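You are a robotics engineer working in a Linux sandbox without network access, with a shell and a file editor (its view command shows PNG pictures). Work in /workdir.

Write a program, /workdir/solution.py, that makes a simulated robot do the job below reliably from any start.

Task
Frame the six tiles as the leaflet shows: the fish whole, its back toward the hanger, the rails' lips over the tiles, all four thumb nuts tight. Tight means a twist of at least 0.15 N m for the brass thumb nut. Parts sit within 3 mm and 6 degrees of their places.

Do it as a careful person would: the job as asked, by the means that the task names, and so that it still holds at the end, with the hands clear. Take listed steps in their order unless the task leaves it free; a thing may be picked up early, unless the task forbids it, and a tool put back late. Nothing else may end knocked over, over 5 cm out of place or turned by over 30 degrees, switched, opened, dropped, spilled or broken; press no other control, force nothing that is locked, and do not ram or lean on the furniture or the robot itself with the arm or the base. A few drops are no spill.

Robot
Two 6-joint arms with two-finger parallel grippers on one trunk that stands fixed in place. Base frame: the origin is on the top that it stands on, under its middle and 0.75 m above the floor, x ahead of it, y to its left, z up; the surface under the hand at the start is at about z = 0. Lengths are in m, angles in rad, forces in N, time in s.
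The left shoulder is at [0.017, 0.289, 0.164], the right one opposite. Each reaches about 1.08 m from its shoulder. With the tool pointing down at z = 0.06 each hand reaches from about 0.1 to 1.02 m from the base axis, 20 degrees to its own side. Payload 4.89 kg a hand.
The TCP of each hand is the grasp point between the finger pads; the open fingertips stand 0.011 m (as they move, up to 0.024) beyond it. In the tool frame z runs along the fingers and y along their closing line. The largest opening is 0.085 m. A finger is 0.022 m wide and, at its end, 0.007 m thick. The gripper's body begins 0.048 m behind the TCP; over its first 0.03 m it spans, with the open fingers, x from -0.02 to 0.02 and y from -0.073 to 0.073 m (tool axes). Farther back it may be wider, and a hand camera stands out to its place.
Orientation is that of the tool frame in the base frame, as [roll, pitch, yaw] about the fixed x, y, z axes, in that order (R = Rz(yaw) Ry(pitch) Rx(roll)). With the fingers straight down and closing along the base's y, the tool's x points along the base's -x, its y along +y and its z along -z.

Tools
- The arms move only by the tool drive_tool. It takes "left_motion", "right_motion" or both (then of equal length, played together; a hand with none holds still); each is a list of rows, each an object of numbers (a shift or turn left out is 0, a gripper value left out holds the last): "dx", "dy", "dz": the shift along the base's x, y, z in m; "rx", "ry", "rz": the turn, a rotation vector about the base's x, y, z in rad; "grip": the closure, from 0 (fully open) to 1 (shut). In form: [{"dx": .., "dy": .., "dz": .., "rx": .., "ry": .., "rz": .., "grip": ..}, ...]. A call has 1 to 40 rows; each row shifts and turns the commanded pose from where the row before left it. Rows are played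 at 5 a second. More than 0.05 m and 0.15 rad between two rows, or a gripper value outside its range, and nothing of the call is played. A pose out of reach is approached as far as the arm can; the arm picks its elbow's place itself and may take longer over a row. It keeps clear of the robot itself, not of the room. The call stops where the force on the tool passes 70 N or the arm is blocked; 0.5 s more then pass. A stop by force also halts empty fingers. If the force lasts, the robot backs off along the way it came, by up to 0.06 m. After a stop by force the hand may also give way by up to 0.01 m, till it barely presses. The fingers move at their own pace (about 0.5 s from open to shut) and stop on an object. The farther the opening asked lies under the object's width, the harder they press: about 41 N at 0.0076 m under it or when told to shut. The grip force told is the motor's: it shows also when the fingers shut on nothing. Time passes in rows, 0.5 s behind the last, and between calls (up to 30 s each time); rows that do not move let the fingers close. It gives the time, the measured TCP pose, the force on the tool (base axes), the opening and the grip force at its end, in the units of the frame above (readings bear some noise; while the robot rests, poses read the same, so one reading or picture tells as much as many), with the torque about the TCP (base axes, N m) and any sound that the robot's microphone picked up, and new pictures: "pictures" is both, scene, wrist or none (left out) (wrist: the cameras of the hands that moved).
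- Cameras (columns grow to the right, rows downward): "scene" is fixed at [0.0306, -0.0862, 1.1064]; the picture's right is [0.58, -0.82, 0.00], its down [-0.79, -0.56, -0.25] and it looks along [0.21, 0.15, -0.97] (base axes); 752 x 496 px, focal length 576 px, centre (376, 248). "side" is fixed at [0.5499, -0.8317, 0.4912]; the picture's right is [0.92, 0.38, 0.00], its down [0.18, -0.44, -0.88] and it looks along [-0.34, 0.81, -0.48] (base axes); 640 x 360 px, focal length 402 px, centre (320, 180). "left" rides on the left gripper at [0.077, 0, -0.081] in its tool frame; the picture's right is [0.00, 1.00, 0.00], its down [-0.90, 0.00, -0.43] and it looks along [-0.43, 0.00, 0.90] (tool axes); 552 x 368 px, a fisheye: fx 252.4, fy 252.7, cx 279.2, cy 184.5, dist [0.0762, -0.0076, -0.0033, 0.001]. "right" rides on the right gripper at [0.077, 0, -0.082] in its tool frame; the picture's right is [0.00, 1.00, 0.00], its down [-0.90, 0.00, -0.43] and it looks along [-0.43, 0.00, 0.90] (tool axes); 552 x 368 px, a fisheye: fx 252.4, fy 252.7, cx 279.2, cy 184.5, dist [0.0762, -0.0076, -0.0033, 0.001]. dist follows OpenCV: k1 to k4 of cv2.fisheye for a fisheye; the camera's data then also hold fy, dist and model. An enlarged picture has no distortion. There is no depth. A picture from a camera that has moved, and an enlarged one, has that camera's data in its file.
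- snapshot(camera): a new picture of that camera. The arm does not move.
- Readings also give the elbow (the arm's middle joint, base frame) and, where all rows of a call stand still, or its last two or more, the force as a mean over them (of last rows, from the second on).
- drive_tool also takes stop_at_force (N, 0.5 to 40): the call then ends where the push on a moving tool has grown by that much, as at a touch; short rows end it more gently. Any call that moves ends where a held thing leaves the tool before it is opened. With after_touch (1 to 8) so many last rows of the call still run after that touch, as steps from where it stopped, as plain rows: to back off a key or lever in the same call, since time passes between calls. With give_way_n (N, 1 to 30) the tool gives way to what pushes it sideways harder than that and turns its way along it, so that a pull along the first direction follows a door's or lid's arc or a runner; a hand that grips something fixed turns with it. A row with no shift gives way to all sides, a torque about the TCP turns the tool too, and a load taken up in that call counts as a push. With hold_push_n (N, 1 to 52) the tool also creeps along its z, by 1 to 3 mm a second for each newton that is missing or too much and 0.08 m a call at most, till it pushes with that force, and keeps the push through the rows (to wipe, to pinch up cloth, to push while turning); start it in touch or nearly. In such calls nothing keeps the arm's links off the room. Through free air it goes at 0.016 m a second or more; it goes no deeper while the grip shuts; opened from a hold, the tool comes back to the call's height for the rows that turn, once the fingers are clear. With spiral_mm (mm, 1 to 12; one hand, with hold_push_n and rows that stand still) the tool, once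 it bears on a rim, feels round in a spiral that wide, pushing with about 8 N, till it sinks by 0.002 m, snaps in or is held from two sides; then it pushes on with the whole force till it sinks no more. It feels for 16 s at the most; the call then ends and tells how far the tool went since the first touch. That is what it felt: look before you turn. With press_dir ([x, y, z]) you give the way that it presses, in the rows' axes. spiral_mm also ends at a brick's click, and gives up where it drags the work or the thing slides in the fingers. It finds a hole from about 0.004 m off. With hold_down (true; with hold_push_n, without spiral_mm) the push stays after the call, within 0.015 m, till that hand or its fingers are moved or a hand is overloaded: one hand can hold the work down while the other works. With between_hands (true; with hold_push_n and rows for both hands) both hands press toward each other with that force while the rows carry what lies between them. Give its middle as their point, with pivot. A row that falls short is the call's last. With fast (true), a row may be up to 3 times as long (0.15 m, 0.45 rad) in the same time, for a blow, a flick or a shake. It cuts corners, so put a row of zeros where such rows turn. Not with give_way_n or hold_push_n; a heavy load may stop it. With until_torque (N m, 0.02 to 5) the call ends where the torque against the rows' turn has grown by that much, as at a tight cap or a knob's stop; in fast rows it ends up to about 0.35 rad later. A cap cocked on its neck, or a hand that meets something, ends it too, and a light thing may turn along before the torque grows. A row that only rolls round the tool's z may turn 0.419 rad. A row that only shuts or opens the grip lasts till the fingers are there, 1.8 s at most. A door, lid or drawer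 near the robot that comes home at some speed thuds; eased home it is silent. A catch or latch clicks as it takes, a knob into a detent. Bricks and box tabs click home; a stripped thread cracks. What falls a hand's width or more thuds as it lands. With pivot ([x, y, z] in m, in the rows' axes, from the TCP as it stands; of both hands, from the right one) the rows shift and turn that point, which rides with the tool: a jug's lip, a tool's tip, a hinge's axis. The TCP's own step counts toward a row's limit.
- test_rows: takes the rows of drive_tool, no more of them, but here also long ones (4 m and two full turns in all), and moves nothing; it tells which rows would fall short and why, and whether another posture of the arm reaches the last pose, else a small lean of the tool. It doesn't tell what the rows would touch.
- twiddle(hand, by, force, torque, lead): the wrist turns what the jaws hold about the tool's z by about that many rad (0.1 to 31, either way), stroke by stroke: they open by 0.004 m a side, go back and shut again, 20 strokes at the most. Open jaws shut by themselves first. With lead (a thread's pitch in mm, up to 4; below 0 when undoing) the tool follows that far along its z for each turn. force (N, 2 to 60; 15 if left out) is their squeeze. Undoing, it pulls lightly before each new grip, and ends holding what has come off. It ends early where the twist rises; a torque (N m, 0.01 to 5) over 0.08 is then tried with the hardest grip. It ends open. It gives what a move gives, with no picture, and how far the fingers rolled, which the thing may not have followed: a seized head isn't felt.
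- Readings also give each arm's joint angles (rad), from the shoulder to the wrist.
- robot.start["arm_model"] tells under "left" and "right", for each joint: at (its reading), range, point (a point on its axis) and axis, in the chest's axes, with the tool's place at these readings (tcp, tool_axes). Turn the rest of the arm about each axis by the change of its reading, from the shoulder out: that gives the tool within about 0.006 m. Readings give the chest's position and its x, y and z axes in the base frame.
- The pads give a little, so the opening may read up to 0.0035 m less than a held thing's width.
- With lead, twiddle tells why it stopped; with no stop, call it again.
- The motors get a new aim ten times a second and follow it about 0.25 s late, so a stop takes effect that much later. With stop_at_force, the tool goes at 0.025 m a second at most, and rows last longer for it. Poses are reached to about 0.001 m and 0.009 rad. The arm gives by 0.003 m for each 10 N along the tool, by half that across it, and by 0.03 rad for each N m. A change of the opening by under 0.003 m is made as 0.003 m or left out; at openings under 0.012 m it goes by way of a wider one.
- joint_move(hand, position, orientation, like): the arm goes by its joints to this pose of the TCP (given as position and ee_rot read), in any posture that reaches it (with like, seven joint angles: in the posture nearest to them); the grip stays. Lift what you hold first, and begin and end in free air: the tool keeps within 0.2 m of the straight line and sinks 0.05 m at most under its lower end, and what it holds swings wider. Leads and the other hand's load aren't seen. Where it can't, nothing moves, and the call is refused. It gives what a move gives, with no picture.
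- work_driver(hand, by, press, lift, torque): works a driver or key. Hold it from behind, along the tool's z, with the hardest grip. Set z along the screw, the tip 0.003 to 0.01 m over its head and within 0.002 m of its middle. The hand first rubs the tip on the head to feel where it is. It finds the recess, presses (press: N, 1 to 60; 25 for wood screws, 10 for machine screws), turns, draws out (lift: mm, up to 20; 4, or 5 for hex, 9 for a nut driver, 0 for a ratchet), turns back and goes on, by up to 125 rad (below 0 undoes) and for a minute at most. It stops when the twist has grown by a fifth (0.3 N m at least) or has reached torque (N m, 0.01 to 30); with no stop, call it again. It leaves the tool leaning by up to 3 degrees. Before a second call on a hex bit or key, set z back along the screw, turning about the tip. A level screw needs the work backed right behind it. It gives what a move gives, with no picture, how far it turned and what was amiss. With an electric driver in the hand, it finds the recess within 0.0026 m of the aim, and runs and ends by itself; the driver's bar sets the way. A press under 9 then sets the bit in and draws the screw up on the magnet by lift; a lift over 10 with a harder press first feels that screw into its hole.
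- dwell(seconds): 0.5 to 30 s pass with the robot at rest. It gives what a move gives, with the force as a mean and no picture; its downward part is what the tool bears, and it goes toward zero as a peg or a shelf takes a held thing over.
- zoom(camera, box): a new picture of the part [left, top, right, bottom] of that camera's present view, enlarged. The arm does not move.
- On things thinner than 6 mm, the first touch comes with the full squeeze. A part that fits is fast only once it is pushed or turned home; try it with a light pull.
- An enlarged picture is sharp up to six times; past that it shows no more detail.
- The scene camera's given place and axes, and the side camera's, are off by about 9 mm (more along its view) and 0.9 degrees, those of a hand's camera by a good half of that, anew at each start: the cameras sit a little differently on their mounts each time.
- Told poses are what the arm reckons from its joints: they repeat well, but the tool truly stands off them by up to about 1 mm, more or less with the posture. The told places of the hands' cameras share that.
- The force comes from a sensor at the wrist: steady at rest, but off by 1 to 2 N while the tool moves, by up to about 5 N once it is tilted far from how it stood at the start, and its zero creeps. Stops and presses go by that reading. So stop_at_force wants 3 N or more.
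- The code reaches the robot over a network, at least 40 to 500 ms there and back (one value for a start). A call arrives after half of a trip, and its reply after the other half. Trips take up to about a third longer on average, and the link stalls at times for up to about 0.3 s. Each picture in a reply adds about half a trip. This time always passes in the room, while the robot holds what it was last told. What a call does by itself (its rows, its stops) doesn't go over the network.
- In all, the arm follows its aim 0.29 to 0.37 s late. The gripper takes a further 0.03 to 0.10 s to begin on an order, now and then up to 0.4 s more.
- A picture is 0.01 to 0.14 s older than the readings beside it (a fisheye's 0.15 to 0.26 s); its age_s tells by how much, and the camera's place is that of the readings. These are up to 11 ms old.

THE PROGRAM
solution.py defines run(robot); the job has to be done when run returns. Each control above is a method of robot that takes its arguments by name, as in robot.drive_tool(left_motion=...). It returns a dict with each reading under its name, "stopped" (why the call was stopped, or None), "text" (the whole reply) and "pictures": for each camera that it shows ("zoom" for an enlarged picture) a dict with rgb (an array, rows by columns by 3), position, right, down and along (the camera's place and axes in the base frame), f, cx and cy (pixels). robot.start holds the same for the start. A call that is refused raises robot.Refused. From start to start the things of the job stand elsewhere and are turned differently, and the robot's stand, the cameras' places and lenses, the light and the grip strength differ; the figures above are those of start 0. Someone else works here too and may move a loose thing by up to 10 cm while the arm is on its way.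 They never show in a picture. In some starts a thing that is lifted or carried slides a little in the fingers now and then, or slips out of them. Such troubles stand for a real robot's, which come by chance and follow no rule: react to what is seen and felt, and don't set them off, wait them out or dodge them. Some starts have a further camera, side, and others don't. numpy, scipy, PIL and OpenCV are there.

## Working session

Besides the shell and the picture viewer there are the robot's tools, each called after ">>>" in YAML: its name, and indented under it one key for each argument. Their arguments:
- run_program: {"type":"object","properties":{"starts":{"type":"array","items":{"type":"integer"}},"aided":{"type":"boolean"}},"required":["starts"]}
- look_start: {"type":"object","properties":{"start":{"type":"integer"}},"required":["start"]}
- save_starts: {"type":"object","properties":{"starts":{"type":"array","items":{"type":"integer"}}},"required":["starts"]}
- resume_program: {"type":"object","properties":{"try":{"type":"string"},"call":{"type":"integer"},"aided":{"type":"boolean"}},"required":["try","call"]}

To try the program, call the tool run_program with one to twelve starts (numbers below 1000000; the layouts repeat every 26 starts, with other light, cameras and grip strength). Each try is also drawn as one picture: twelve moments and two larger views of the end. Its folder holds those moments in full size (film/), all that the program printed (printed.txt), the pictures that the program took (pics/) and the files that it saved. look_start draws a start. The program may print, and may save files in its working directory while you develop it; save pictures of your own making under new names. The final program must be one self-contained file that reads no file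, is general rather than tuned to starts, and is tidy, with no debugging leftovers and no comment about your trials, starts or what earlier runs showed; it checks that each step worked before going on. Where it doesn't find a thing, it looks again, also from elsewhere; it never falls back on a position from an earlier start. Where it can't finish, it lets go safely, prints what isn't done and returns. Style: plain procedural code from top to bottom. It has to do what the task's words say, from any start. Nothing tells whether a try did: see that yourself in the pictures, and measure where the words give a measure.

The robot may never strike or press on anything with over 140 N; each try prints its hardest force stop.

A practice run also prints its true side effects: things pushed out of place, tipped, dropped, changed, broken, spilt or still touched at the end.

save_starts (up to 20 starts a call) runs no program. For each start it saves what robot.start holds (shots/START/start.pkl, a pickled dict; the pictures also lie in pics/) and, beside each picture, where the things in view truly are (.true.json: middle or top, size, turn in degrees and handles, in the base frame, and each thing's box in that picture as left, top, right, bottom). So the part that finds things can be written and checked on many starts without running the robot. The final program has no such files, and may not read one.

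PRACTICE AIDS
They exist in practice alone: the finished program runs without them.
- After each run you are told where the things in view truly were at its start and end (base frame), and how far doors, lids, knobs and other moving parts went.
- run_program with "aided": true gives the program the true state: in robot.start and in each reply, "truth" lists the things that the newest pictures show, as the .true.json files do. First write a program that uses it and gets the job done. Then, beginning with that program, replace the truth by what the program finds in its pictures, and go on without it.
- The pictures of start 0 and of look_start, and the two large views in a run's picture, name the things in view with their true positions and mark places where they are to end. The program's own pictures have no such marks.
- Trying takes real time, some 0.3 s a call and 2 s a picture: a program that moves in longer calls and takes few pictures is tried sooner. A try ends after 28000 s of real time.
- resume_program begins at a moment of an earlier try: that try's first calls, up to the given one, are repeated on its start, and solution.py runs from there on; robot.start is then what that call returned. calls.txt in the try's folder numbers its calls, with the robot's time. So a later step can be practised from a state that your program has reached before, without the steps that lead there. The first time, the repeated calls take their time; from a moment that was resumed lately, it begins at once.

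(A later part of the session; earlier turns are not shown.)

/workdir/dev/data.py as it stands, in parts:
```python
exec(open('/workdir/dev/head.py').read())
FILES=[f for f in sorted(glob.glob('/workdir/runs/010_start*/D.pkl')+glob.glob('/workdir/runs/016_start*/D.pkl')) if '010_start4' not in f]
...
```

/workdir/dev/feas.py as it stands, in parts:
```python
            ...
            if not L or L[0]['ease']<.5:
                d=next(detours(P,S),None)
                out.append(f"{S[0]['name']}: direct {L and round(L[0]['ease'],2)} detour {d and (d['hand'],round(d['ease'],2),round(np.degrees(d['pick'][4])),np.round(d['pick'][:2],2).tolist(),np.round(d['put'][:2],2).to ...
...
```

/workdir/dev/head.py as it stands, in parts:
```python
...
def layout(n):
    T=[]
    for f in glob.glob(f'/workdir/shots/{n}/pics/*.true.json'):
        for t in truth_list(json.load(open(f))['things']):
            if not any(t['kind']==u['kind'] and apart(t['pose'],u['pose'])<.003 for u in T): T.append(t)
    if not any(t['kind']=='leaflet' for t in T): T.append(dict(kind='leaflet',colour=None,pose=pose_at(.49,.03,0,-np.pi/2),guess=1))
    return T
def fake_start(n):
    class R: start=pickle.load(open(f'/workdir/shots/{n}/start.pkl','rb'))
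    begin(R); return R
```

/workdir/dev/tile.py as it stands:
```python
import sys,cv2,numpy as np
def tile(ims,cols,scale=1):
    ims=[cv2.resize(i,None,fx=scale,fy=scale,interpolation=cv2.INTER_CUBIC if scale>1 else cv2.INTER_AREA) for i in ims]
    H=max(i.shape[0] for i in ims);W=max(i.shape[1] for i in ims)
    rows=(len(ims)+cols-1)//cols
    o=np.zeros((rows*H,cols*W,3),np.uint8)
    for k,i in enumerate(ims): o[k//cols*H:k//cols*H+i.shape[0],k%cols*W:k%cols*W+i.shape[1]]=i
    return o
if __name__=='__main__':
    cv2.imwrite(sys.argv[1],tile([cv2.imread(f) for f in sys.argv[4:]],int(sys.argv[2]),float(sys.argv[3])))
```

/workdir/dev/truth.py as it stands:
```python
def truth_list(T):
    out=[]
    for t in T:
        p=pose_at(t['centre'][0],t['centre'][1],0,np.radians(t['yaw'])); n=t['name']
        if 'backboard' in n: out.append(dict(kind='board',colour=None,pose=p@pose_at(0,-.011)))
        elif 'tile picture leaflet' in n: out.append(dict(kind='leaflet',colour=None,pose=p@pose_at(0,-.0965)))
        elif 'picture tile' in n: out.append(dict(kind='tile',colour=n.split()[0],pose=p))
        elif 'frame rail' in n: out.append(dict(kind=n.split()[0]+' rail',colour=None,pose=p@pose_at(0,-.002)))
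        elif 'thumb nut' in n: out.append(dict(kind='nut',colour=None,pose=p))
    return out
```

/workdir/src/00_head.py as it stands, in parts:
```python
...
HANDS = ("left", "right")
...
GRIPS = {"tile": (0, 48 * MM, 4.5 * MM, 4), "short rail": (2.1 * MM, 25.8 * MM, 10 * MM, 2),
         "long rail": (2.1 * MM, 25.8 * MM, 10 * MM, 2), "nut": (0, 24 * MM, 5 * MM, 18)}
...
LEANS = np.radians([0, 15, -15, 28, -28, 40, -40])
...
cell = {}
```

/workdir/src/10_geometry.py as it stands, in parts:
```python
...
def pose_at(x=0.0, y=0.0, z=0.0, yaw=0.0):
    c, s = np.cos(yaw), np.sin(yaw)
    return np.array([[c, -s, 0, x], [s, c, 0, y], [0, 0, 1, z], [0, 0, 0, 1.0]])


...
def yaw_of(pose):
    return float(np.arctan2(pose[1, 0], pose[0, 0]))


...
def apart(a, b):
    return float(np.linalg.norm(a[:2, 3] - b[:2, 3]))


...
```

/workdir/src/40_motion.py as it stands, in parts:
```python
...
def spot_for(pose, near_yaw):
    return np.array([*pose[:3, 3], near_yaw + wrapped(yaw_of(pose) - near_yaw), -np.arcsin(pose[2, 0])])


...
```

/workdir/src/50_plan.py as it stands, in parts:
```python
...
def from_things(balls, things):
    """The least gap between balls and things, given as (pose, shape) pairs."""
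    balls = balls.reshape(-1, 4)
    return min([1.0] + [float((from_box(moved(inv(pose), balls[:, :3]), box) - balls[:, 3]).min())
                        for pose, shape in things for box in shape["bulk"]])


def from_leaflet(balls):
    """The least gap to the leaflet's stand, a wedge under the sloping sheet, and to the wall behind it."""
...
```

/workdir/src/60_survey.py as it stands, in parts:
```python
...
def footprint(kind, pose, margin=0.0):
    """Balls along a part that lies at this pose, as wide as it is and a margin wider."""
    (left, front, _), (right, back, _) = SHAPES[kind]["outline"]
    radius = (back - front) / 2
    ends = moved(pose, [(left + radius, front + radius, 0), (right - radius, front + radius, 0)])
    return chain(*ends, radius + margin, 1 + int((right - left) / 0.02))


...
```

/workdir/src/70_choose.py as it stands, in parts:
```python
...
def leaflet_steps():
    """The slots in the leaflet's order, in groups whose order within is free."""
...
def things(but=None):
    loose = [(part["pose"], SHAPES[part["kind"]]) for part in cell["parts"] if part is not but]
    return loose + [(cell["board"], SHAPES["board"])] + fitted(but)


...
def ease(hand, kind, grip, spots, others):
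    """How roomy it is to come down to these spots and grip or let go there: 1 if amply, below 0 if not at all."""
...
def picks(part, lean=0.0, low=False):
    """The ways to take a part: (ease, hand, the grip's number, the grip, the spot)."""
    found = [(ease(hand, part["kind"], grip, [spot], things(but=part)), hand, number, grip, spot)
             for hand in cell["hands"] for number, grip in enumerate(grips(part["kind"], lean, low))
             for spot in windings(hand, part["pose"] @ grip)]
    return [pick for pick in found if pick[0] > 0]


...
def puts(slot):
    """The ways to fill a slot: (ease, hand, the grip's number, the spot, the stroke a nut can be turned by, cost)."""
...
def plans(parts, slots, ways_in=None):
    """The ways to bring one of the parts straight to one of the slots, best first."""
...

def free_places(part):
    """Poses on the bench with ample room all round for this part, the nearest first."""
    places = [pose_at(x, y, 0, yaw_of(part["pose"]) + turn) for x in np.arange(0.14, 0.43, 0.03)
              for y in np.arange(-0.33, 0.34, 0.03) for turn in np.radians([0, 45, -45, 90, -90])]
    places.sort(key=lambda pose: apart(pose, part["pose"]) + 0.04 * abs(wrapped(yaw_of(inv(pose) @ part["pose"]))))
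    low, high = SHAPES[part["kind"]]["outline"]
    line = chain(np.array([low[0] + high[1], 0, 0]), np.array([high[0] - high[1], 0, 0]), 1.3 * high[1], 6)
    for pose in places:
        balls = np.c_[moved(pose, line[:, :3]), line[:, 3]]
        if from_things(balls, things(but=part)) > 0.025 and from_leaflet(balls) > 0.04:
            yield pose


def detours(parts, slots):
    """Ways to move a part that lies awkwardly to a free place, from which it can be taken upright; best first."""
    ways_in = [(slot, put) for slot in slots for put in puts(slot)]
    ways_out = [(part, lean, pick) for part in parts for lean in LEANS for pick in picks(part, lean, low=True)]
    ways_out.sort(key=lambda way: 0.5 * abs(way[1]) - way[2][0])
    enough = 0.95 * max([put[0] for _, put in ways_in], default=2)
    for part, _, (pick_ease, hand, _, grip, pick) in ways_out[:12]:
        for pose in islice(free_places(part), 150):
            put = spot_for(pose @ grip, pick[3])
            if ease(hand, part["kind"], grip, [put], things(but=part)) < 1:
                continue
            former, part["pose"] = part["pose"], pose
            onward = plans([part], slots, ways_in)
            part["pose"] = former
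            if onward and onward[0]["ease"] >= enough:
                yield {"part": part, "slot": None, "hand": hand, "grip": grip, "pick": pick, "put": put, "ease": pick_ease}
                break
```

View /workdir/start0/pics/000_scene.png

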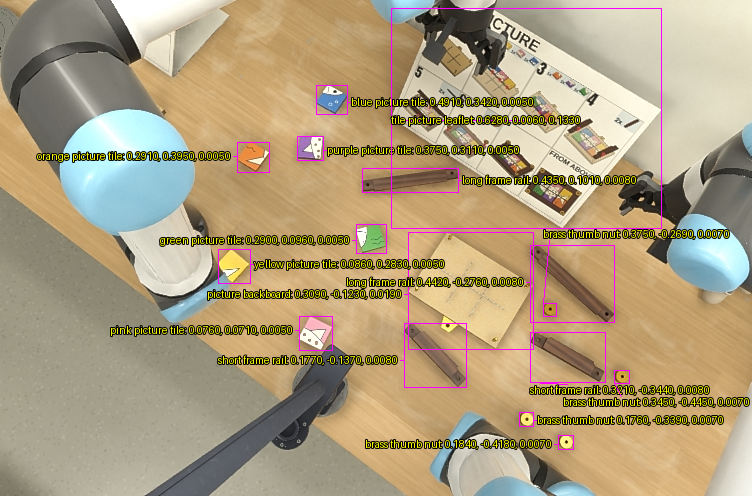

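```bash
cd /workdir && python3 - <<'EOF'
p='src/70_choose.py'; t=open(p).read()
i=t.index('def free_places(part):')
t=t[:i]+'''def free_places(part):
    """Poses on the bench with ample room all round for this part, the nearest first."""
    places = [pose_at(x, y, 0, yaw_of(part["pose"]) + turn) for x in np.arange(0.14, 0.43, 0.03)
              for y in np.arange(-0.33, 0.34, 0.03) for turn in np.radians([0, 45, -45, 90, -90])]
    places.sort(key=lambda pose: apart(pose, part["pose"]) + 0.04 * abs(yaw_of(inv(pose) @ part["pose"])))
    for pose in places:
        balls = footprint(part["kind"], pose, 0.03)
        if from_things(balls, things()) > 0 and from_leaflet(balls) > 0.015:
            yield pose


def detour(parts, slots):
    """The best way to move a part that lies awkwardly to a free place, from which it can be taken upright, or None."""
    ways_in = [(slot, put) for slot in slots for put in puts(slot)]
    if not ways_in:
        return None
    enough, found = 0.95 * max(put[0] for _, put in ways_in), []
    for part in parts:
        ways_out = sorted((pick for lean in LEANS for pick in picks(part, lean, low=True)),
                          key=lambda pick: 0.5 * abs(pick[4][4]) - pick[0])[:12]
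        places = (pose for pose in islice(free_places(part), 200 if ways_out else 0)
                  if any(plan["ease"] >= enough for plan in plans([dict(part, pose=pose)], slots, ways_in)))
        for (pick_ease, hand, _, grip, pick), pose in product(ways_out, islice(places, 10)):
            put = spot_for(pose @ grip, pick[3])
            if ease(hand, part["kind"], grip, [put], things(but=part)) >= 1:
                found.append({"part": part, "slot": None, "hand": hand, "grip": grip, "pick": pick, "put": put,
                              "ease": pick_ease})
                break
    return max(found, key=lambda plan: plan["ease"] - 0.5 * abs(plan["pick"][4]), default=None)
'''
open(p,'w').write(t)
p='dev/feas.py'; t=open(p).read()
t=t.replace("d=next(detours(P,S),None)","d=detour(P,S)")
open(p,'w').write(t)
EOF
export OMP_NUM_THREADS=1; (timeout 560 python3 dev/feas.py 0 1 2 3 4 5 6 7 8 9 10 11 12 > tmp/o0 2>&1 &) ; timeout 560 python3 dev/feas.py 13 14 15 16 17 18 19 20 21 22 23 24 25 > tmp/o1 2>&1; sleep 20; cat tmp/o0 tmp/o1
```

```text
0 3 [14, "pink tile: direct [] detour ('left', 1.0, 28, [0.08, 0.07], [0.17, 0.06], None)", ('thumb nut 3', 'noidle', 0.81, np.float64(2.4))]
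1 4 [14, "yellow tile: direct [] detour ('left', 1.0, 15, [0.27, 0.51], [0.26, 0.33], None)"]
2 4 [14, "short rail at the tail: direct 0.2 detour ('left', 1.0, 0, [0.07, -0.22], [0.14, -0.3], None)", ('short rail at the tail', None, 0.2, 0.0)]
3 4 [14, ('thumb nut 3', None, 0.78, np.float64(0.8))]
4 4 [14, "pink tile: direct [] detour ('left', 1.0, 28, [0.09, 0.05], [0.26, -0.15], None)", "short rail at the head: direct 0.28 detour ('left', 1.0, 15, [-0.01, -0.19], [0.14, -0.18], None)"]
5 6 [14, "thumb nut 4: direct [] detour ('left', 0.82, 40, [0.09, -0.02], [0.15, -0.03], None)"]
6 4 [14, "pink tile: direct [] detour ('left', 1.0, 28, [0.12, 0.01], [0.17, 0.09], None)", "short rail at the head: direct [] detour ('left', 1.0, 15, [0.26, -0.46], [0.29, -0.3], None)"]
7 5 [14, "orange tile: direct [] detour ('right', 1.0, -15, [0.05, 0.28], [0.14, 0.27], None)", ('orange tile', None, 0.35, 0.0), "short rail at the tail: direct [] detour ('left', 1.0, 0, [0.22, -0.37], [0.26, -0.3], None)", ('short rail at the tail', None, 0.56, 0.0), ('long rail at the belly', None, 0.56, 0.0), 'thumb nut 3: direct [] detour None', 'FAIL']
8 5 [14, "yellow tile: direct [] detour ('right', 1.0, 0, [0.14, 0.26], [0.2, 0.18], None)"]
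9 5 [14, "thumb nut 2: direct [] detour ('left', 1.0, 15, [0.27, -0.45], [0.26, -0.33], None)"]
10 4 [14]
11 8 [14, "thumb nut 2: direct [] detour ('left', 1.0, 15, [0.27, -0.48], [0.26, -0.33], None)", "thumb nut 4: direct [] detour ('left', 1.0, -28, [0.07, -0.31], [0.14, -0.3], None)"]
12 6 [14, "pink tile: direct [] detour ('left', 1.0, 28, [0.12, 0.02], [0.14, 0.12], None)", "thumb nut 4: direct 0.28 detour ('left', 1.0, 15, [0.08, -0.07], [0.14, -0.06], None)"]
13 3 [14, "yellow tile: direct [] detour ('left', 1.0, 28, [0.1, -0.03], [0.17, 0.03], None)", 'long rail at the belly: direct [] detour None', 'FAIL']
14 7 [14, "thumb nut 2: direct [] detour ('left', 1.0, 15, [0.22, -0.47], [0.23, -0.33], 'noidle')", "thumb nut 4: direct [] detour ('left', 1.0, 28, [0.09, -0.06], [0.14, -0.03], None)"]
15 4 [14, "pink tile: direct 0.3 detour ('left', 1.0, 15, [0.11, -0.05], [0.17, 0.12], None)", "yellow tile: direct 0.2 detour ('left', 1.0, 15, [0.09, 0.07], [0.14, 0.15], None)"]
16 4 [14, "pink tile: direct [] detour ('left', 1.0, 28, [0.11, -0.02], [0.14, 0.06], None)", "green tile: direct [] detour ('right', 0.87, -15, [0.18, 0.42], [0.2, 0.33], None)"]
17 4 [14]
18 4 [14, "pink tile: direct 0.17 detour ('left', 1.0, 15, [0.14, -0.05], [0.23, -0.24], None)", ('thumb nut 4', 'noidle', 0.99, np.float64(2.4))]
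19 5 [14, "thumb nut 2: direct [] detour ('left', 1.0, 28, [0.1, 0.01], [0.14, 0.15], None)"]
20 4 [14]
21 5 [14]
22 4 [14, "green tile: direct [] detour ('left', 1.0, 28, [0.12, 0.02], [0.17, 0.09], None)", "short rail at the tail: direct [] detour ('right', 1.0, 15, [0.29, -0.48], [0.23, -0.3], None)"]
23 5 [14, "yellow tile: direct [] detour ('right', 0.89, -15, [0.16, 0.35], [0.29, 0.24], None)", 'long rail at the belly: direct [] detour None', 'FAIL', ('thumb nut 2', None, 1.0, np.float64(0.8))]
24 5 [14, "blue tile: direct [] detour ('left', 1.0, 28, [0.22, 0.53], [0.14, 0.3], 'nopath1')"]
25 5 [14, ('thumb nut 1', None, 1.0, np.float64(1.2))]
```

```bash
cd /workdir && cat > tmp/f2.py <<'EOF'
exec(open('/workdir/dev/head.py').read())
for n in (13,23,7,14,24,0,18):
    fake_start(n); T=layout(n)
    cell.update(steps=leaflet_steps(),hands=HANDS,leaflet=[t for t in T if t['kind']=='leaflet'][0]['pose'],board=[t for t in T if t['kind']=='board'][0]['pose'],parts=[t for t in T if t['kind'] in GRIPS])
    f=lambda p:(np.round(p[:2,3],3).tolist(),round(np.degrees(yaw_of(p))))
    print(n,'board',f(cell['board']),'leaflet',f(cell['leaflet']),[f(p['pose']) for p in cell['parts'] if p['kind']=='long rail'])
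    for s in cell['steps'][7]: print('  ',s['name'],[(round(p[0],2),p[1],p[2]) for p in puts(s)])
    for p in cell['parts']:
        if p['kind']=='long rail': print('  ',[(round(q[0],2),q[1],q[2],round(np.degrees(l))) for l in LEANS for q in picks(p,l,True)])
EOF
OMP_NUM_THREADS=1 python3 tmp/f2.py
```

```text
13 board ([0.305, 0.02], -90) leaflet ([0.49, 0.03], -90) [([0.482, 0.11], -91), ([0.457, -0.311], 87)]
   long rail at the back [(1.0, 'left', 0), (1.0, 'left', 1), (1.0, 'right', 0), (1.0, 'right', 1)]
   long rail at the belly [(1.0, 'left', 0), (1.0, 'left', 1), (1.0, 'right', 0), (1.0, 'right', 1)]
   []
   [(1.0, 'left', 0, 0), (1.0, 'left', 1, 0), (1.0, 'right', 0, 0), (1.0, 'right', 1, 0), (1.0, 'left', 0, 15), (1.0, 'right', 0, 15), (1.0, 'right', 1, 15), (1.0, 'left', 1, -15), (1.0, 'right', 0, -15), (1.0, 'right', 1, -15), (1.0, 'left', 0, 28), (1.0, 'right', 0, 28), (1.0, 'right', 1, 28), (1.0, 'left', 1, -28), (1.0, 'right', 0, -28), (1.0, 'right', 1, -28), (1.0, 'left', 0, 40), (1.0, 'right', 0, 40), (1.0, 'right', 1, 40), (1.0, 'left', 1, -40), (1.0, 'right', 0, -40), (1.0, 'right', 1, -40)]
23 board ([0.175, 0.033], -65) leaflet ([0.514, -0.035], -92) [([0.404, 0.09], -128), ([0.442, -0.169], -109)]
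   long rail at the back [(1.0, 'left', 0), (1.0, 'left', 1), (1.0, 'right', 0), (1.0, 'right', 1)]
   long rail at the belly []
   [(1.0, 'left', 0, 0), (1.0, 'left', 1, 0), (1.0, 'right', 1, 0), (1.0, 'left', 0, 15), (1.0, 'left', 1, 15), (1.0, 'right', 1, 15), (1.0, 'left', 0, -15), (1.0, 'left', 1, -15), (1.0, 'right', 1, -15), (1.0, 'left', 0, 28), (1.0, 'left', 1, 28), (1.0, 'right', 1, 28), (1.0, 'left', 0, -28), (1.0, 'left', 1, -28), (1.0, 'right', 1, -28), (1.0, 'left', 0, 40), (1.0, 'left', 1, 40), (1.0, 'right', 1, 40), (1.0, 'left', 0, -40), (1.0, 'left', 1, -40), (1.0, 'right', 1, -40)]
   [(1.0, 'left', 0, 0), (1.0, 'left', 1, 0), (1.0, 'right', 0, 0), (1.0, 'right', 1, 0), (1.0, 'left', 0, 15), (1.0, 'left', 1, 15), (1.0, 'right', 0, 15), (1.0, 'right', 1, 15), (1.0, 'left', 0, -15), (1.0, 'left', 1, -15), (1.0, 'right', 0, -15), (1.0, 'right', 1, -15), (1.0, 'left', 0, 28), (1.0, 'left', 1, 28), (1.0, 'right', 0, 28), (1.0, 'right', 1, 28), (1.0, 'left', 0, -28), (1.0, 'left', 1, -28), (1.0, 'right', 0, -28), (1.0, 'right', 1, -28), (1.0, 'left', 0, 40), (1.0, 'left', 1, 40), (1.0, 'right', 0, 40), (1.0, 'right', 1, 40), (1.0, 'left', 0, -40), (1.0, 'left', 1, -40), (1.0, 'right', 0, -40), (1.0, 'right', 1, -40)]
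7 board ([0.183, -0.006], -149) leaflet ([0.46, -0.026], -93) [([0.355, 0.186], -91), ([0.385, -0.224], 93)]
   long rail at the back [(1.0, 'left', 0), (1.0, 'left', 1), (1.0, 'right', 0), (1.0, 'right', 1)]
   long rail at the belly [(0.56, 'left', 0), (0.56, 'left', 1), (0.56, 'right', 0), (0.56, 'right', 1)]
   [(1.0, 'left', 0, 0), (1.0, 'left', 1, 0), (1.0, 'right', 0, 0), (1.0, 'right', 1, 0), (1.0, 'left', 0, 15), (1.0, 'left', 1, 15), (1.0, 'right', 0, 15), (1.0, 'right', 1, 15), (1.0, 'left', 0, -15), (1.0, 'left', 1, -15), (1.0, 'right', 0, -15), (1.0, 'right', 1, -15), (1.0, 'left', 0, 28), (1.0, 'left', 1, 28), (1.0, 'right', 0, 28), (1.0, 'right', 1, 28), (1.0, 'left', 0, -28), (1.0, 'left', 1, -28), (1.0, 'right', 0, -28), (1.0, 'right', 1, -28), (1.0, 'left', 0, 40), (1.0, 'left', 1, 40), (1.0, 'right', 0, 40), (1.0, 'left', 0, -40), (1.0, 'left', 1, -40), (1.0, 'right', 1, -40)]
   [(1.0, 'left', 0, 0), (1.0, 'left', 1, 0), (1.0, 'right', 0, 0), (1.0, 'right', 1, 0), (1.0, 'left', 0, 15), (1.0, 'left', 1, 15), (1.0, 'right', 0, 15), (1.0, 'right', 1, 15), (1.0, 'left', 0, -15), (1.0, 'left', 1, -15), (1.0, 'right', 0, -15), (1.0, 'right', 1, -15), (1.0, 'left', 0, 28), (1.0, 'left', 1, 28), (1.0, 'right', 0, 28), (1.0, 'right', 1, 28), (1.0, 'left', 0, -28), (1.0, 'left', 1, -28), (1.0, 'right', 0, -28), (1.0, 'right', 1, -28), (1.0, 'left', 0, 40), (1.0, 'right', 0, 40), (1.0, 'right', 1, 40), (1.0, 'left', 1, -40), (1.0, 'right', 0, -40), (1.0, 'right', 1, -40)]
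14 board ([0.298, -0.028], -91) leaflet ([0.524, -0.036], -89) [([0.448, 0.183], 89), ([0.447, -0.258], -115)]
   long rail at the back [(1.0, 'left', 0), (1.0, 'left', 1), (1.0, 'right', 0), (1.0, 'right', 1)]
   long rail at the belly [(1.0, 'left', 0), (1.0, 'left', 1), (1.0, 'right', 0), (1.0, 'right', 1)]
   [(1.0, 'left', 0, 0), (1.0, 'left', 1, 0), (1.0, 'right', 0, 0), (1.0, 'right', 1, 0), (1.0, 'left', 0, 15), (1.0, 'left', 1, 15), (1.0, 'right', 0, 15), (1.0, 'right', 1, 15), (1.0, 'left', 0, -15), (1.0, 'left', 1, -15), (1.0, 'right', 0, -15), (1.0, 'right', 1, -15), (1.0, 'left', 0, 28), (1.0, 'left', 1, 28), (1.0, 'right', 0, 28), (1.0, 'right', 1, 28), (1.0, 'left', 0, -28), (1.0, 'left', 1, -28), (1.0, 'right', 0, -28), (1.0, 'right', 1, -28), (1.0, 'left', 0, 40), (1.0, 'left', 1, 40), (1.0, 'right', 1, 40), (1.0, 'left', 0, -40), (1.0, 'left', 1, -40), (1.0, 'right', 0, -40)]
   [(1.0, 'left', 0, 0), (1.0, 'left', 1, 0), (1.0, 'right', 0, 0), (1.0, 'right', 1, 0), (1.0, 'left', 0, 15), (1.0, 'left', 1, 15), (1.0, 'right', 0, 15), (1.0, 'right', 1, 15), (1.0, 'left', 0, -15), (1.0, 'left', 1, -15), (1.0, 'right', 0, -15), (1.0, 'right', 1, -15), (1.0, 'left', 0, 28), (1.0, 'left', 1, 28), (1.0, 'right', 0, 28), (1.0, 'right', 1, 28), (1.0, 'left', 0, -28), (1.0, 'left', 1, -28), (1.0, 'right', 0, -28), (1.0, 'right', 1, -28), (1.0, 'left', 1, 40), (1.0, 'right', 0, 40), (1.0, 'right', 1, 40), (1.0, 'left', 0, -40), (1.0, 'right', 0, -40), (1.0, 'right', 1, -40)]
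24 board ([0.243, 0.071], 160) leaflet ([0.489, 0.038], -86) [([0.441, -0.064], -90), ([0.185, -0.282], -87)]
   long rail at the back [(1.0, 'left', 0), (1.0, 'left', 1), (1.0, 'right', 0), (1.0, 'right', 1)]
   long rail at the belly [(1.0, 'left', 1), (1.0, 'right', 0), (1.0, 'right', 1)]
   [(1.0, 'left', 0, 0), (1.0, 'left', 1, 0), (1.0, 'right', 0, 0), (1.0, 'right', 1, 0), (1.0, 'left', 0, 15), (1.0, 'left', 1, 15), (1.0, 'right', 0, 15), (1.0, 'right', 1, 15), (1.0, 'left', 0, -15), (1.0, 'left', 1, -15), (1.0, 'right', 0, -15), (1.0, 'right', 1, -15), (1.0, 'left', 0, 28), (1.0, 'left', 1, 28), (1.0, 'right', 0, 28), (1.0, 'right', 1, 28), (1.0, 'left', 0, -28), (1.0, 'left', 1, -28), (1.0, 'right', 0, -28), (1.0, 'right', 1, -28), (1.0, 'left', 0, 40), (1.0, 'left', 1, 40), (1.0, 'right', 0, 40), (1.0, 'right', 1, 40), (1.0, 'left', 0, -40), (1.0, 'left', 1, -40), (1.0, 'right', 0, -40), (1.0, 'right', 1, -40)]
   [(1.0, 'left', 0, 0), (1.0, 'left', 1, 0), (1.0, 'left', 0, 15), (1.0, 'left', 1, 15), (1.0, 'left', 0, -15), (1.0, 'left', 1, -15), (1.0, 'left', 0, 28), (1.0, 'left', 1, 28), (1.0, 'right', 1, 28), (1.0, 'left', 0, -28), (1.0, 'left', 1, -28), (1.0, 'right', 0, -28), (1.0, 'left', 1, 40), (1.0, 'right', 1, 40), (1.0, 'left', 0, -40), (1.0, 'right', 0, -40)]
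0 board ([0.32, -0.123], 92) leaflet ([0.532, 0.006], -90) [([0.436, 0.102], 134), ([0.444, -0.276], 81)]
   long rail at the back [(1.0, 'left', 0), (1.0, 'left', 1), (1.0, 'right', 0), (1.0, 'right', 1)]
   long rail at the belly [(1.0, 'left', 0), (1.0, 'left', 1), (1.0, 'right', 0), (1.0, 'right', 1)]
   [(1.0, 'left', 0, 0), (1.0, 'left', 1, 0), (1.0, 'right', 0, 0), (1.0, 'right', 1, 0), (1.0, 'left', 0, 15), (1.0, 'left', 1, 15), (1.0, 'right', 0, 15), (1.0, 'right', 1, 15), (1.0, 'left', 0, -15), (1.0, 'left', 1, -15), (1.0, 'right', 0, -15), (1.0, 'right', 1, -15), (1.0, 'left', 0, 28), (1.0, 'left', 1, 28), (1.0, 'right', 0, 28), (1.0, 'right', 1, 28), (1.0, 'left', 0, -28), (1.0, 'left', 1, -28), (1.0, 'right', 0, -28), (1.0, 'right', 1, -28), (1.0, 'left', 0, 40), (1.0, 'left', 1, 40), (1.0, 'right', 0, 40), (1.0, 'right', 1, 40), (0.17, 'left', 0, -40), (1.0, 'left', 1, -40), (0.17, 'right', 0, -40), (1.0, 'right', 1, -40)]
   [(1.0, 'left', 0, 0), (1.0, 'left', 1, 0), (1.0, 'right', 0, 0), (1.0, 'right', 1, 0), (1.0, 'left', 0, 15), (1.0, 'left', 1, 15), (1.0, 'right', 0, 15), (1.0, 'right', 1, 15), (1.0, 'left', 0, -15), (1.0, 'left', 1, -15), (1.0, 'right', 0, -15), (1.0, 'right', 1, -15), (1.0, 'left', 0, 28), (1.0, 'right', 0, 28), (1.0, 'right', 1, 28), (1.0, 'left', 1, -28), (1.0, 'right', 0, -28), (1.0, 'right', 1, -28), (1.0, 'left', 0, 40), (1.0, 'right', 0, 40), (1.0, 'right', 1, 40), (1.0, 'left', 1, -40), (1.0, 'right', 0, -40), (1.0, 'right', 1, -40)]
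18 board ([0.266, 0.024], -87) leaflet ([0.476, -0.021], -91) [([0.328, 0.421], -124), ([0.366, -0.16], 35)]
   long rail at the back [(1.0, 'left', 0), (1.0, 'left', 1), (1.0, 'right', 0), (1.0, 'right', 1)]
   long rail at the belly [(1.0, 'left', 0), (1.0, 'left', 1), (1.0, 'right', 0), (1.0, 'right', 1)]
   [(1.0, 'left', 0, 0), (1.0, 'left', 1, 0), (1.0, 'right', 1, 0), (1.0, 'left', 1, 15), (1.0, 'left', 0, -15), (1.0, 'right', 1, -15), (1.0, 'left', 1, 28), (1.0, 'left', 0, -28), (1.0, 'right', 1, -28), (1.0, 'left', 1, 40), (1.0, 'right', 1, -40)]
   [(1.0, 'left', 0, 0), (1.0, 'left', 1, 0), (1.0, 'right', 0, 0), (1.0, 'left', 0, 15), (1.0, 'left', 1, 15), (1.0, 'right', 0, 15), (1.0, 'right', 1, 15), (1.0, 'left', 0, -15), (1.0, 'left', 1, -15), (1.0, 'right', 0, -15), (1.0, 'left', 0, 28), (1.0, 'left', 1, 28), (1.0, 'right', 0, 28), (1.0, 'left', 0, -28), (1.0, 'left', 1, -28), (0.92, 'left', 0, 40), (1.0, 'left', 1, 40), (0.92, 'right', 0, 40), (1.0, 'left', 0, -40)]
```

View /workdir/shots/13/pics/000_scene.png

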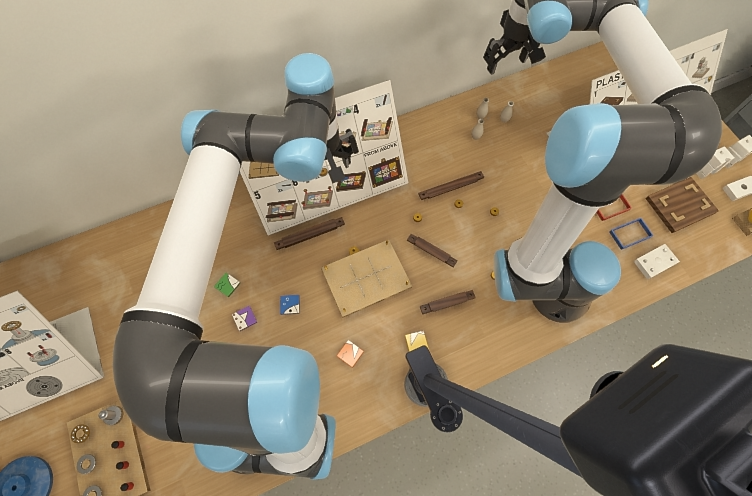

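```bash
cd /workdir && ls runs/015_start17 runs/014_start17 | head -40; for r in 011 012 013 014 015; do echo == $r; head -c 1800 runs/${r}_start17/printed.txt; done; ls runs/015_start17/*.py
```

```text
runs/014_start17:
calls.txt
film
film.png
pics
printed.txt
solution.py

runs/015_start17:
calls.txt
film
film.png
pics
printed.txt
solution.py
== 011
park True
park True
cal left 7 [-7.2, -1.4, 2.3, 12.3, 3.7, -9.3, 1.9, 6.7, 6.2] 0.85
True
pink held [-0.71, -1.0, -0.29, 0.13, 0.08, 0.29] 0.77 board [0.32, -0.32, 0.19, 0.12, 0.07, -0.03] 0.96
   miss [  0.62  -0.38 -13.9    0.07]
  down True -0.7 [0.4, 0.7, 0.9]
  after [0.06, -0.41, -1.05, 0.21, 0.05, -0.08] 0.9 board [0.15, -0.34, -0.1, 0.1, 0.02, -0.06] 0.91
blue held [0.74, -0.84, 0.24, -0.21, 0.1, 0.49] 0.75 board [0.27, 0.24, -0.24, 0.05, 0.02, 0.04] 0.92
   miss [ -0.48   0.1  -12.76  -0.1 ]
  down True 0.16 [0.1, -0.2, 1.6]
  after [0.84, -0.35, -0.74, 0.1, -0.68, 0.26] 0.73 board [-0.09, 0.46, -0.07, -0.01, -0.04, 0.04] 0.89
yellow held [0.97, -0.93, -0.38, 0.13, 0.84, 0.1] 0.94 board [0.29, -0.56, 0.07, 0.08, 0.06, -0.01] 0.88
   miss [  0.31  -0.05 -12.97   0.55]
  down True -0.83 [-0.4, -0.1, -1.0]
  after [-0.01, -0.17, -1.13, 0.05, 0.02, -0.22] 0.89 board [0.38, -0.6, 0.04, 0.1, 0.05, -0.02] 0.83
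purple held [1.22, 0.76, -0.07, -0.44, -0.05, 0.08] 0.86 board [-0.01, 0.83, 0.02, -0.08, 0.04, -0.02] 0.89
   miss [-1.000e-01 -1.000e-02 -1.332e+01 -4.000e-01]
  down True -0.18 [0.5, 0.1, 0.5]
  after [-0.24, -0.13, -0.72, 0.33, 0.02, 0.17] 0.88 board [-0.19, 0.83, -0.26, -0.1, 0.03, -0.06] 0.73
short1 held [-0.13, 1.03, -0.27, -0.02, -0.23, 0.36] 0.87 board [-1.06, -0.66, -0.75, 0.02, -0.06, 0.16] 0.86
   miss [  0.69   0.67 -26.41  -0.03]
  down False 1.91 [-2.0, 0.8, 8.3]
  after [1.05, 0.55, 1.7, 0.57, -0.89, 0.19] 0.69 board [-0.68, -0.6, -0.22, 0.11, -0.12, -0.01] 0.94
short-1 held [0.06, -0.86, 0.13, 0.51, 0.58, 0.14] 0.8 board [-0.45, 0.89, 0.67, 0.05, -0.03, 0.08] 0.87
   miss [  0.26  -0.78 -26.16  -0.16]
  down False 0.66 [-2.4, 2.0, 7.3]
  after [0.47, 0.07, 1.09, 0.32, 0.69, 0.06] 0.71 board [-0.23, 1.03, 0.46, 0.14, -0.14, 0.06] 0.89
long1 held== 012
open 2.096 [0.07, 0.08, -0.02] [0.69, -0.26, -0.38] 0.0365 0.1 None
['stopped', 'text', 'clock', 'left_position', 'left_ee_rot', 'left_ft_force', 'left_mean force', 'left_moment', 'left_finger_gap', 'left_finger_force', 'left_joint angles', 'left_elbow', 'right_position', 'right_ee_rot', 'right_ft_force', 'right_mean force', 'right_moment', 'right_finger_gap', 'right_finger_force', 'right_joint angles', 'right_elbow', "left joints allow a turn about the tool's z of", 'chest position', 'chest axes', 'pictures']
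open 2.096 [0.04, 0.12, -0.01] [0.7, -0.28, -0.38] 0.0365 0.0 None
shut 2.096 [0.11, -0.1, -0.03] [-0.93, 0.32, -0.32] 0.0233 33.0 None
-2 2.064 [0.03, 0.09, 0.12] [0.59, -0.5, -0.79] 0.0233 32.8 None
-4 2.033 [0.2, 0.03, 0.12] [-0.06, -0.91, -0.07] 0.0233 32.9 None
-6 2.0 [0.04, 0.11, 0.15] [0.86, 0.04, -0.66] 0.0235 33.0 None
-8 1.965 [-0.06, 0.17, 0.18] [0.5, 0.01, -0.14] 0.0235 32.8 None
-10 1.93 [-0.06, 0.03, 0.15] [0.56, 0.38, -0.38] 0.0235 33.0 None
-12 1.894 [-0.12, 0.04, 0.1] [0.42, 0.65, -0.25] 0.0235 32.9 None
-14 1.862 [0.02, 0.23, 0.13] [0.56, -0.03, -0.94] 0.0235 32.9 None
-16 1.822 [-0.04, 0.09, 0.09] [0.69, 0.04, -0.45] 0.024 32.4 None
-18 1.79 [-0.04, 0.25, 0.17] [1.19, 0.42, -0.57] 0.024 33.7 None
-20 1.754 [0.08, 0.18, 0.14] [0.97, -0.37, -0.71] 0.024 33.2 None
-22 1.721 [0.05, 0.11, 0.09] [0.39, -0.38, -0.74] 0.024 32.5 None
-24 1.684 [0.02, 0.23, 0.09] [1.07, -0.14, -1.03] 0.024 32.9 None
-26 1.649 [0.15, -0.03, -0.01] [0.5, -0.34, -1.26] 0.024 33.1 None
-28 1.614 [0.02, 0.2, 0.05] [0.83, -0.59, -0.56] 0.0235 33.0 None
-30 1.579 [0.05, 0.05, 0.02] [0.27, -0.54, -0.56] 0.0235 32.7 None
-32 1.543 [0.1, -0.03, -0.08] [1.53, -0.05, -0.75] 0.0235 32.3 None
back 1.571 [0.12, -0.04, -0.14] [0.52, -0.47, -0.81] 0.0235 32.8 None
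back 1.604 [0.04, 0.11,== 013
start [([0.31, -0.015, 0.019], -88.0), ([0.235, 0.07, 0.036], -135.0)]
{'by': -1.5, 'force': 40, 'lead': -1} fingers rolled: -1.501 | strokes: 3 [] -2.698 605
    [([0.31, -0.015, 0.019], -88.0), ([0.234, 0.07, 0.036], -50.0)]
{'by': 3, 'force': 15, 'torque': 0.05, 'lead': 1} fingers rolled: 0.803 | strokes: 2 | stopped: the twist at the wrist rose to the torque asked for [] -2.877 621
    [([0.31, -0.015, 0.019], -88.0), ([0.234, 0.07, 0.036], -106.0)]
{'by': 3, 'force': 15, 'torque': 0.1, 'lead': 1} fingers rolled: 0.0 | strokes: 2 | stopped: the twist at the wrist rose to the torque asked for [] -3.019 633
    [([0.31, -0.014, 0.019], -88.0), ([0.234, 0.07, 0.036], -115.0)]
{'by': 3, 'force': 15, 'torque': 0.15, 'lead': 1} fingers rolled: 0.0 | strokes: 2 | stopped: the twist at the wrist rose to the torque asked for [] -3.131 645
    [([0.31, -0.014, 0.019], -88.0), ([0.234, 0.07, 0.036], -119.0)]
{'by': 3, 'force': 15, 'torque': 0.2, 'lead': 1} fingers rolled: 0.279 | strokes: 2 | stopped: the twist at the wrist rose to the torque asked for [] 2.82 657
    [([0.31, -0.014, 0.019], -88.0), ([0.234, 0.07, 0.036], -124.0)]
{'by': 3, 'force': 15, 'torque': 0.25, 'lead': 1} fingers rolled: 0.0 | strokes: 2 | stopped: the twist at the wrist rose to the torque asked for [] 2.686 670
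    [([0.31, -0.014, 0.019], -88.0), ([0.234, 0.07, 0.036], -133.0)]
{'by': 3, 'force': 15, 'torque': 0.3, 'lead': 1} fingers rolled: 0.0 | strokes: 2 | stopped: the twist at the wrist rose to the torque asked for [] 2.553 682
    [([0.31, -0.014, 0.019], -88.0), ([0.234, 0.07, 0.036], -136.0)]
{'by': 3, 'force': 15, 'torque': 0.4, 'lead': 1} fingers rolled: 3.002 | strokes: 3 [] 1.646 700
    [([0.31, -0.014, 0.019], -88.0), ([0.234, 0.07, 0.036], -138.0)]
{'by': 3, 'force': 15, 'torque': 0.5== 014
[235.9  69.1  68.5] [([0.312, -0.016, 0.019], -88.0, 0), ([0.236, 0.07, 0.047], -87.0, 1)]
(0, 0) True [ 0.3  0.3 -5. ] [-0.44, -0.38, -0.55] [0.08, -0.11, 0.0]
(1, 0) True [ 0.9  0.1 -5.2] [0.41, -0.38, -0.29] [0.1, 0.05, 0.01]
(2, 0) True [ 1.8  0.1 -5. ] [0.27, 0.16, -0.98] [-0.03, 0.02, -0.01]
(3, 0) True [ 2.6  0.1 -4.8] [0.17, 0.49, -0.09] [-0.05, 0.03, -0.01]
(-1, 0) True [-1.   0.4 -2.8] [0.08, 0.05, -0.6] [-0.02, -0.01, 0.01]
(-2, 0) True [-2.   0.1 -2.8] [0.06, -0.19, -0.29] [0.06, -0.01, 0.0]
(-3, 0) True [-3.   0.2 -2.9] [0.25, 0.37, -0.47] [-0.11, 0.02, 0.0]
(0, 1) True [ 0.   1.3 -2.9] [0.28, 0.66, -0.11] [-0.1, 0.0, -0.02]
(0, 2) True [ 0.   2.1 -2.6] [1.34, -0.2, -0.14] [0.07, 0.22, 0.0]
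(0, 3) True [-0.1  3.1 -2.7] [0.34, -0.26, -0.93] [0.03, 0.03, 0.0]
(0, -1) True [-0.1 -0.9 -2.8] [0.37, 0.32, -0.22] [-0.08, 0.04, 0.0]
(0, -2) True [-0.2 -1.9 -3. ] [0.85, -0.56, -0.27] [0.08, 0.09, -0.01]
(0, -3) True [-0.3 -3.1 -3. ] [0.45, 0.16, -0.59] [-0.03, 0.05, 0.0]
(0, 0) True [-0.3  0.2 -3. ] [0.25, -0.35, -0.53] [0.06, 0.02, 0.0]
[([0.312, -0.014, 0.019], -89.0, 0), ([0.234, 0.071, 0.047], -78.0, 1)]
== 015
[235.9  69.3  63.7] ([([0.236, 0.069, 0.042], -87.0, 0)], [-88.0])
0 434 None 1.22 1.2 [-0.7 -0.1 -0.5] [-0.7, 1.4, 2.7] 0.02 ([([0.236, 0.069, 0.042], -157.0, 0)], [-88.0])
1 438 None 1.22 2.4 [-0.2  0.4 -1.9] [-0.3, 1.3, -1.0] 0.02 ([([0.236, 0.07, 0.042], 133.0, 0)], [-88.0])
2 443 None 1.22 3.7 [-0.6  0.3 -0.9] [-3.9, 0.6, 0.2] 0.03 ([([0.236, 0.069, 0.041], 63.0, 0)], [-88.0])
3 447 None 1.22 4.9 [-0.5  0.3 -1.1] [-3.5, 0.7, 0.8] 0.02 ([([0.236, 0.07, 0.041], -7.0, 0)], [-88.0])
6 460 None 1.22 8.6 [-0.5  0.5 -1.7] [-0.3, 0.6, -1.0] 0.02 ([([0.236, 0.069, 0.041], 144.0, 0)], [-88.0])
12 486 None 1.22 15.9 [-0.3  0.8 -3. ] [0.1, 0.7, -0.9] 0.02 ([([0.236, 0.07, 0.039], 84.0, 0)], [-88.0])
18 512 None 1.22 23.2 [-0.3  0.5 -3.2] [-4.0, 0.2, 0.9] 0.0 ([([0.236, 0.07, 0.038], 24.0, 0)], [-88.0])
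24 539 None 1.22 30.5 [-0.5  0.3 -4.3] [-0.6, 0.4, -1.5] 0.02 ([([0.236, 0.07, 0.037], -36.0, 0)], [-88.0])
30 566 None 1.22 37.9 [-0.4  0.4 -6.2] [-2.6, 2.3, 0.0] 0.03 ([([0.236, 0.07, 0.036], -96.0, 0)], [-88.0])
31 571 stopped in row 4 (left hand): the torque grew by the amount asked; the 0.63 38.5 [-0.4  0.3 -6. ] [1.1, -0.9, -0.9] -0.11 ([([0.236, 0.07, 0.036], -116.0, 0)], [-88.0])
0.2 True 0.4 -0.19 ([([0.236, 0.07, 0.036], -125.0, 0)], [-88.0])
0.2 True 0.02 -0.03 ([([0.235, 0.07, 0.036], -129.0, 0)], [-88.0])
0.25 True 0.02 -0.18 ([([0.235, 0.07, 0.036], -133.0, 0)], [-88.0])
([([0.235, 0.07, 0.036], -47.0, 0)], [-88.0])
0.05 ([([0.235, 0.07, 0.036], -103.0, 0)], [-88.0])
0.15 ([([0.235, 0.07, 0.036], -117.0, 0)], [-88.0])
runs/015_start17/solution.py
```

```bash
cd /workdir && cat runs/009_start17/printed.txt | head -80; tail -5 runs/009_start17/calls.txt
```

```text
park True
park True
cal left 7 [-6.5, -3.2, 2.6, 5.5, 0.1, -4.2, 1.3, 6.9, 3.5] 0.88
True
False
pink left pre [0.63, -0.8, -0.55, -0.01, 0.03, -0.56] 0.8
  grip None 0.048 32.6 [0.5, -0.4, 0.0]
  held [-0.88, -0.98, -0.43, 0.21, 0.98, 0.05] 0.93 board [-0.36, -0.7, -0.5, 0.05, -0.16, 0.0] 0.99
   miss [  0.08  -0.23 -38.89   0.04]
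  held [-1.1, -0.85, -0.62, 0.1, 0.68, 0.13] 0.83 board [-0.32, -0.71, -0.64, 0.05, -0.19, 0.06] 0.98
   miss [  0.17  -0.14 -13.24   0.08]
  down True -0.46 [-0.5, -0.4, 0.2]
  after [0.19, -0.14, -1.3, 0.19, -0.07, -0.1] 0.95 board [-0.23, -0.82, -0.75, 0.11, -0.25, 0.03] 0.93
blue left pre [-0.88, -1.85, -0.68, -0.01, 0.06, 0.3] 0.81
  grip None 0.048 32.5 [0.5, 0.5, -0.6]
  held [1.13, -0.6, -0.56, 0.04, -0.05, 0.21] 0.98 board [0.11, 0.12, -0.53, -0.01, -0.09, 0.03] 0.97
   miss [  1.68   1.72 -39.17   0.08]
  held [0.49, -0.78, -0.44, 0.12, -0.48, 0.23] 0.85 board [-0.28, 0.03, -0.6, 0.02, -0.04, -0.03] 0.96
   miss [ 2.200e-01 -1.900e-01 -1.301e+01 -1.000e-02]
  down True -0.49 [0.3, 0.5, -0.4]
  after [0.49, -0.1, -0.99, 0.11, 0.55, -0.11] 0.93 board [-0.01, 0.03, -0.15, 0.04, -0.33, 0.04] 0.87
yellow left pre [-1.16, 0.93, -0.9, -0.01, 0.09, 0.35] 0.75
  grip None 0.048 32.6 [0.2, 0.5, -0.4]
  held [0.99, -0.61, 0.0, 0.06, 1.07, 0.41] 0.65 board [-0.12, 0.03, -1.07, 0.02, -0.24, -0.05] 0.86
   miss [  0.33   2.68 -40.65  -0.4 ]
  held [1.41, -1.24, -0.01, 0.19, -0.65, 0.44] 0.67 board [-0.15, -0.09, -0.55, 0.03, -0.23, -0.05] 0.88
   miss [  0.11   0.43 -11.93   0.03]
  down True 0.03 [1.2, 0.3, 0.2]
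  after [0.69, -0.22, -0.89, 0.1, 0.14, -0.63] 0.86 board [0.32, 0.14, -0.7, 0.01, -0.22, -0.07] 0.81
purple left pre [0.38, -2.35, -0.25, -0.0, -0.0, -0.36] 0.79
  grip None 0.048 33.3 [0.3, 0.2, -0.3]
  held [0.86, 0.79, -0.28, -0.7, -0.64, 0.1] 0.71 board [0.45, -0.04, -0.5, 0.06, -0.04, 0.13] 0.93
   miss [ -0.38   0.51 -39.39  -0.13]
  held [0.6, 0.92, 0.23, -0.32, -0.08, 0.08] 0.71 board [0.53, 0.03, -0.56, 0.05, 0.01, 0.0] 0.9
   miss [ -0.52  -0.7  -14.17  -0.3 ]
  down True 0.57 [0.4, -0.1, 0.6]
  after [0.36, 0.32, -1.46, 0.46, -0.19, -0.15] 0.86 board [0.22, 0.25, -0.5, 0.09, -0.01, 0.01] 0.79
short1 right pre [-4.59, -0.63, -0.44, -0.04, 0.02, 0.54] 0.42
  grip None 0.0259 32.5 [0.3, 0.2, 0.4]
  held [0.31, 0.3, -0.3, 0.16, 2.15, 0.36] 0.55 board [0.55, -4.2, -0.19, -0.01, -0.02, 0.21] 0.41
   miss [ -3.88  -0.47 -31.12   0.09]
  held [0.31, 0.25, -0.38, -0.0, 2.08, 0.38] 0.53 board [1.32, -4.34, -0.12, -0.02, -0.02, -0.05] 0.34
   miss [ -0.27  -0.3  -26.37  -0.18]
  down True -0.93 [0.2, 0.1, 1.1]
  after [0.41, -0.02, -1.33, -0.07, -0.35, -0.41] 0.62 board [0.41, -4.77, -0.99, 0.01, 0.0, 0.21] 0.43
short-1 right pre [-2.74, 1.75, -0.09, -0.02, 0.01, 0.28] 0.36
  grip None 0.0259 32.9 [-0.3, 0.3, 0.7]
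  held [-0.73, 0.12, -0.74, 0.46, 2.22, 0.64] 0.66 board [-2.65, 4.57, 0.14, 0.01, -0.01, 1.11] 0.36
   miss [  3.56   2.6  -31.04   0.81]
  held [-0.76, 0.56, -0.74, 0.26, 2.29, 0.65] 0.64 board [-2.52, 4.68, 0.37, 0.0, -0.01, 0.84] 0.35
   miss [  1.05   0.05 -26.11  -0.49]
  down True 21.51 [0.5, 0.1, 1.3]
  after [-0.45, 0.47, -1.42, 0.43, 0.0, 0.46] 0.26 board [1.13, 4.51, -0.54, -0.02, 0.01, -0.07] 0.38
long1 left pre [1.03, -0.63, -0.24, 0.0, -0.06, 0.1] 0.8
  grip None 0.0259 32.2 [0.3, 0.9, 0.0]
  held [-0.68, 0.76, -0.33, -0.07, -0.12, 0.04] 0.91 board [-1.76, 0.18, -0.69, 0.03, -0.02, -0.33] 0.93
   miss [  1.48   1.1  -32.48  -0.73]
  held [-0.73, 0.57, -0.29, -0.01, -0.23, 0.14] 0.89 board [-1.91, 0.68, 0.07, 0.02, -0.01, -0.36] 0.82
   miss [  0.8    0.38 -25.88  -0.22]
  down True 13.58 [-1.2, -0.2, -1.6]
  after [-0.11, -0.17, 0.57, 0.15, -0.36, -0.07] 0.76 board [-1.94, 0.12, -0.31, 0.02, -0.13, -0.22] 0.91
long-1 right pre [-0.47, -0.48, 0.05, 0.01, -0.04, -0.53] 0.53
  grip None 0.0259 33.1 [-0.4, -0.3, 0.5]
  held [-0.47, -0.21, 0.23, 0.08, 2.22, -0.09] 0.47 board [3.85, -1.59, 0.1, 0.01, 0.01, -1.42] 0.42
   miss [ -1.46  -3.26 -33.5   -1.89]
  held [-1.14, -0.26, 1.04, 0.05, 5.85, -0.41] 0.5 board [2.8, -2.06, -0.03, 0.0, 0.0, -1.47] 0.42
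   miss [ -0.99   0.87 -27.13   0.41]
  down True 16.23 [0.2, 0.2, 0.5]
  after [-0.49, -0.67, -0.35, 0.12, -0.79, -0.47] 0.29 board [4.45, -1.56, 0.0, 0.0, 0.01, -1.13] 0.47
nut0 right pre [2.6, 1.22, -0.28, -0.0, 0.01, 0.0] 0.67
  grip None 0.024 32.7 [-0.3, 0.2, 0.4]
  held [-0.86, -1.07, -1.13, 0.14, 2.19, -0.0] 0.68 board [1.03, 4.57, -0.21, 0.0, 0.01, 0.34] 0.36
   miss [  6.28  -1.9  -21.5    0.51]
  held [-0.98, -1.08, -1.1, 0.16, 2.23, -0.0] 0.74 board [1.09, 2.29, -0.16, 0.0, 0.01, 1.21] 0.34
   miss [ -1.31   0.95 -10.48   0.92]
  down True 6.38 [-0.1, 0.3, 1.6]
 0.0], [0.0, 0.0, 1.0]] | fingers rolled: 1.047 | strokes: 1 | stopped: the grip shut on nothing [-0.05, -0.02, 0.0] 0.0
[ 0.3679     -0.1052      0.0617      1.09259265] [ 0.36679493 -0.10564854  0.05821702 -1.00359125]
.0, 0.0, 1.0]] | fingers rolled: 0.0 | strokes: 0 | stopped: the jaws are shut, and hold nothing [-0.05, 0.0, -0.01] 0.0
[ 0.3679     -0.1052      0.0617      1.09259265] [ 0.36679493 -0.10564854  0.05821702 -1.00359125]
215 297.7 s twiddle
216 297.7 s zoom
217 298.7 s drive_tool
218 300.3 s drive_tool
219 300.3 s zoom
```

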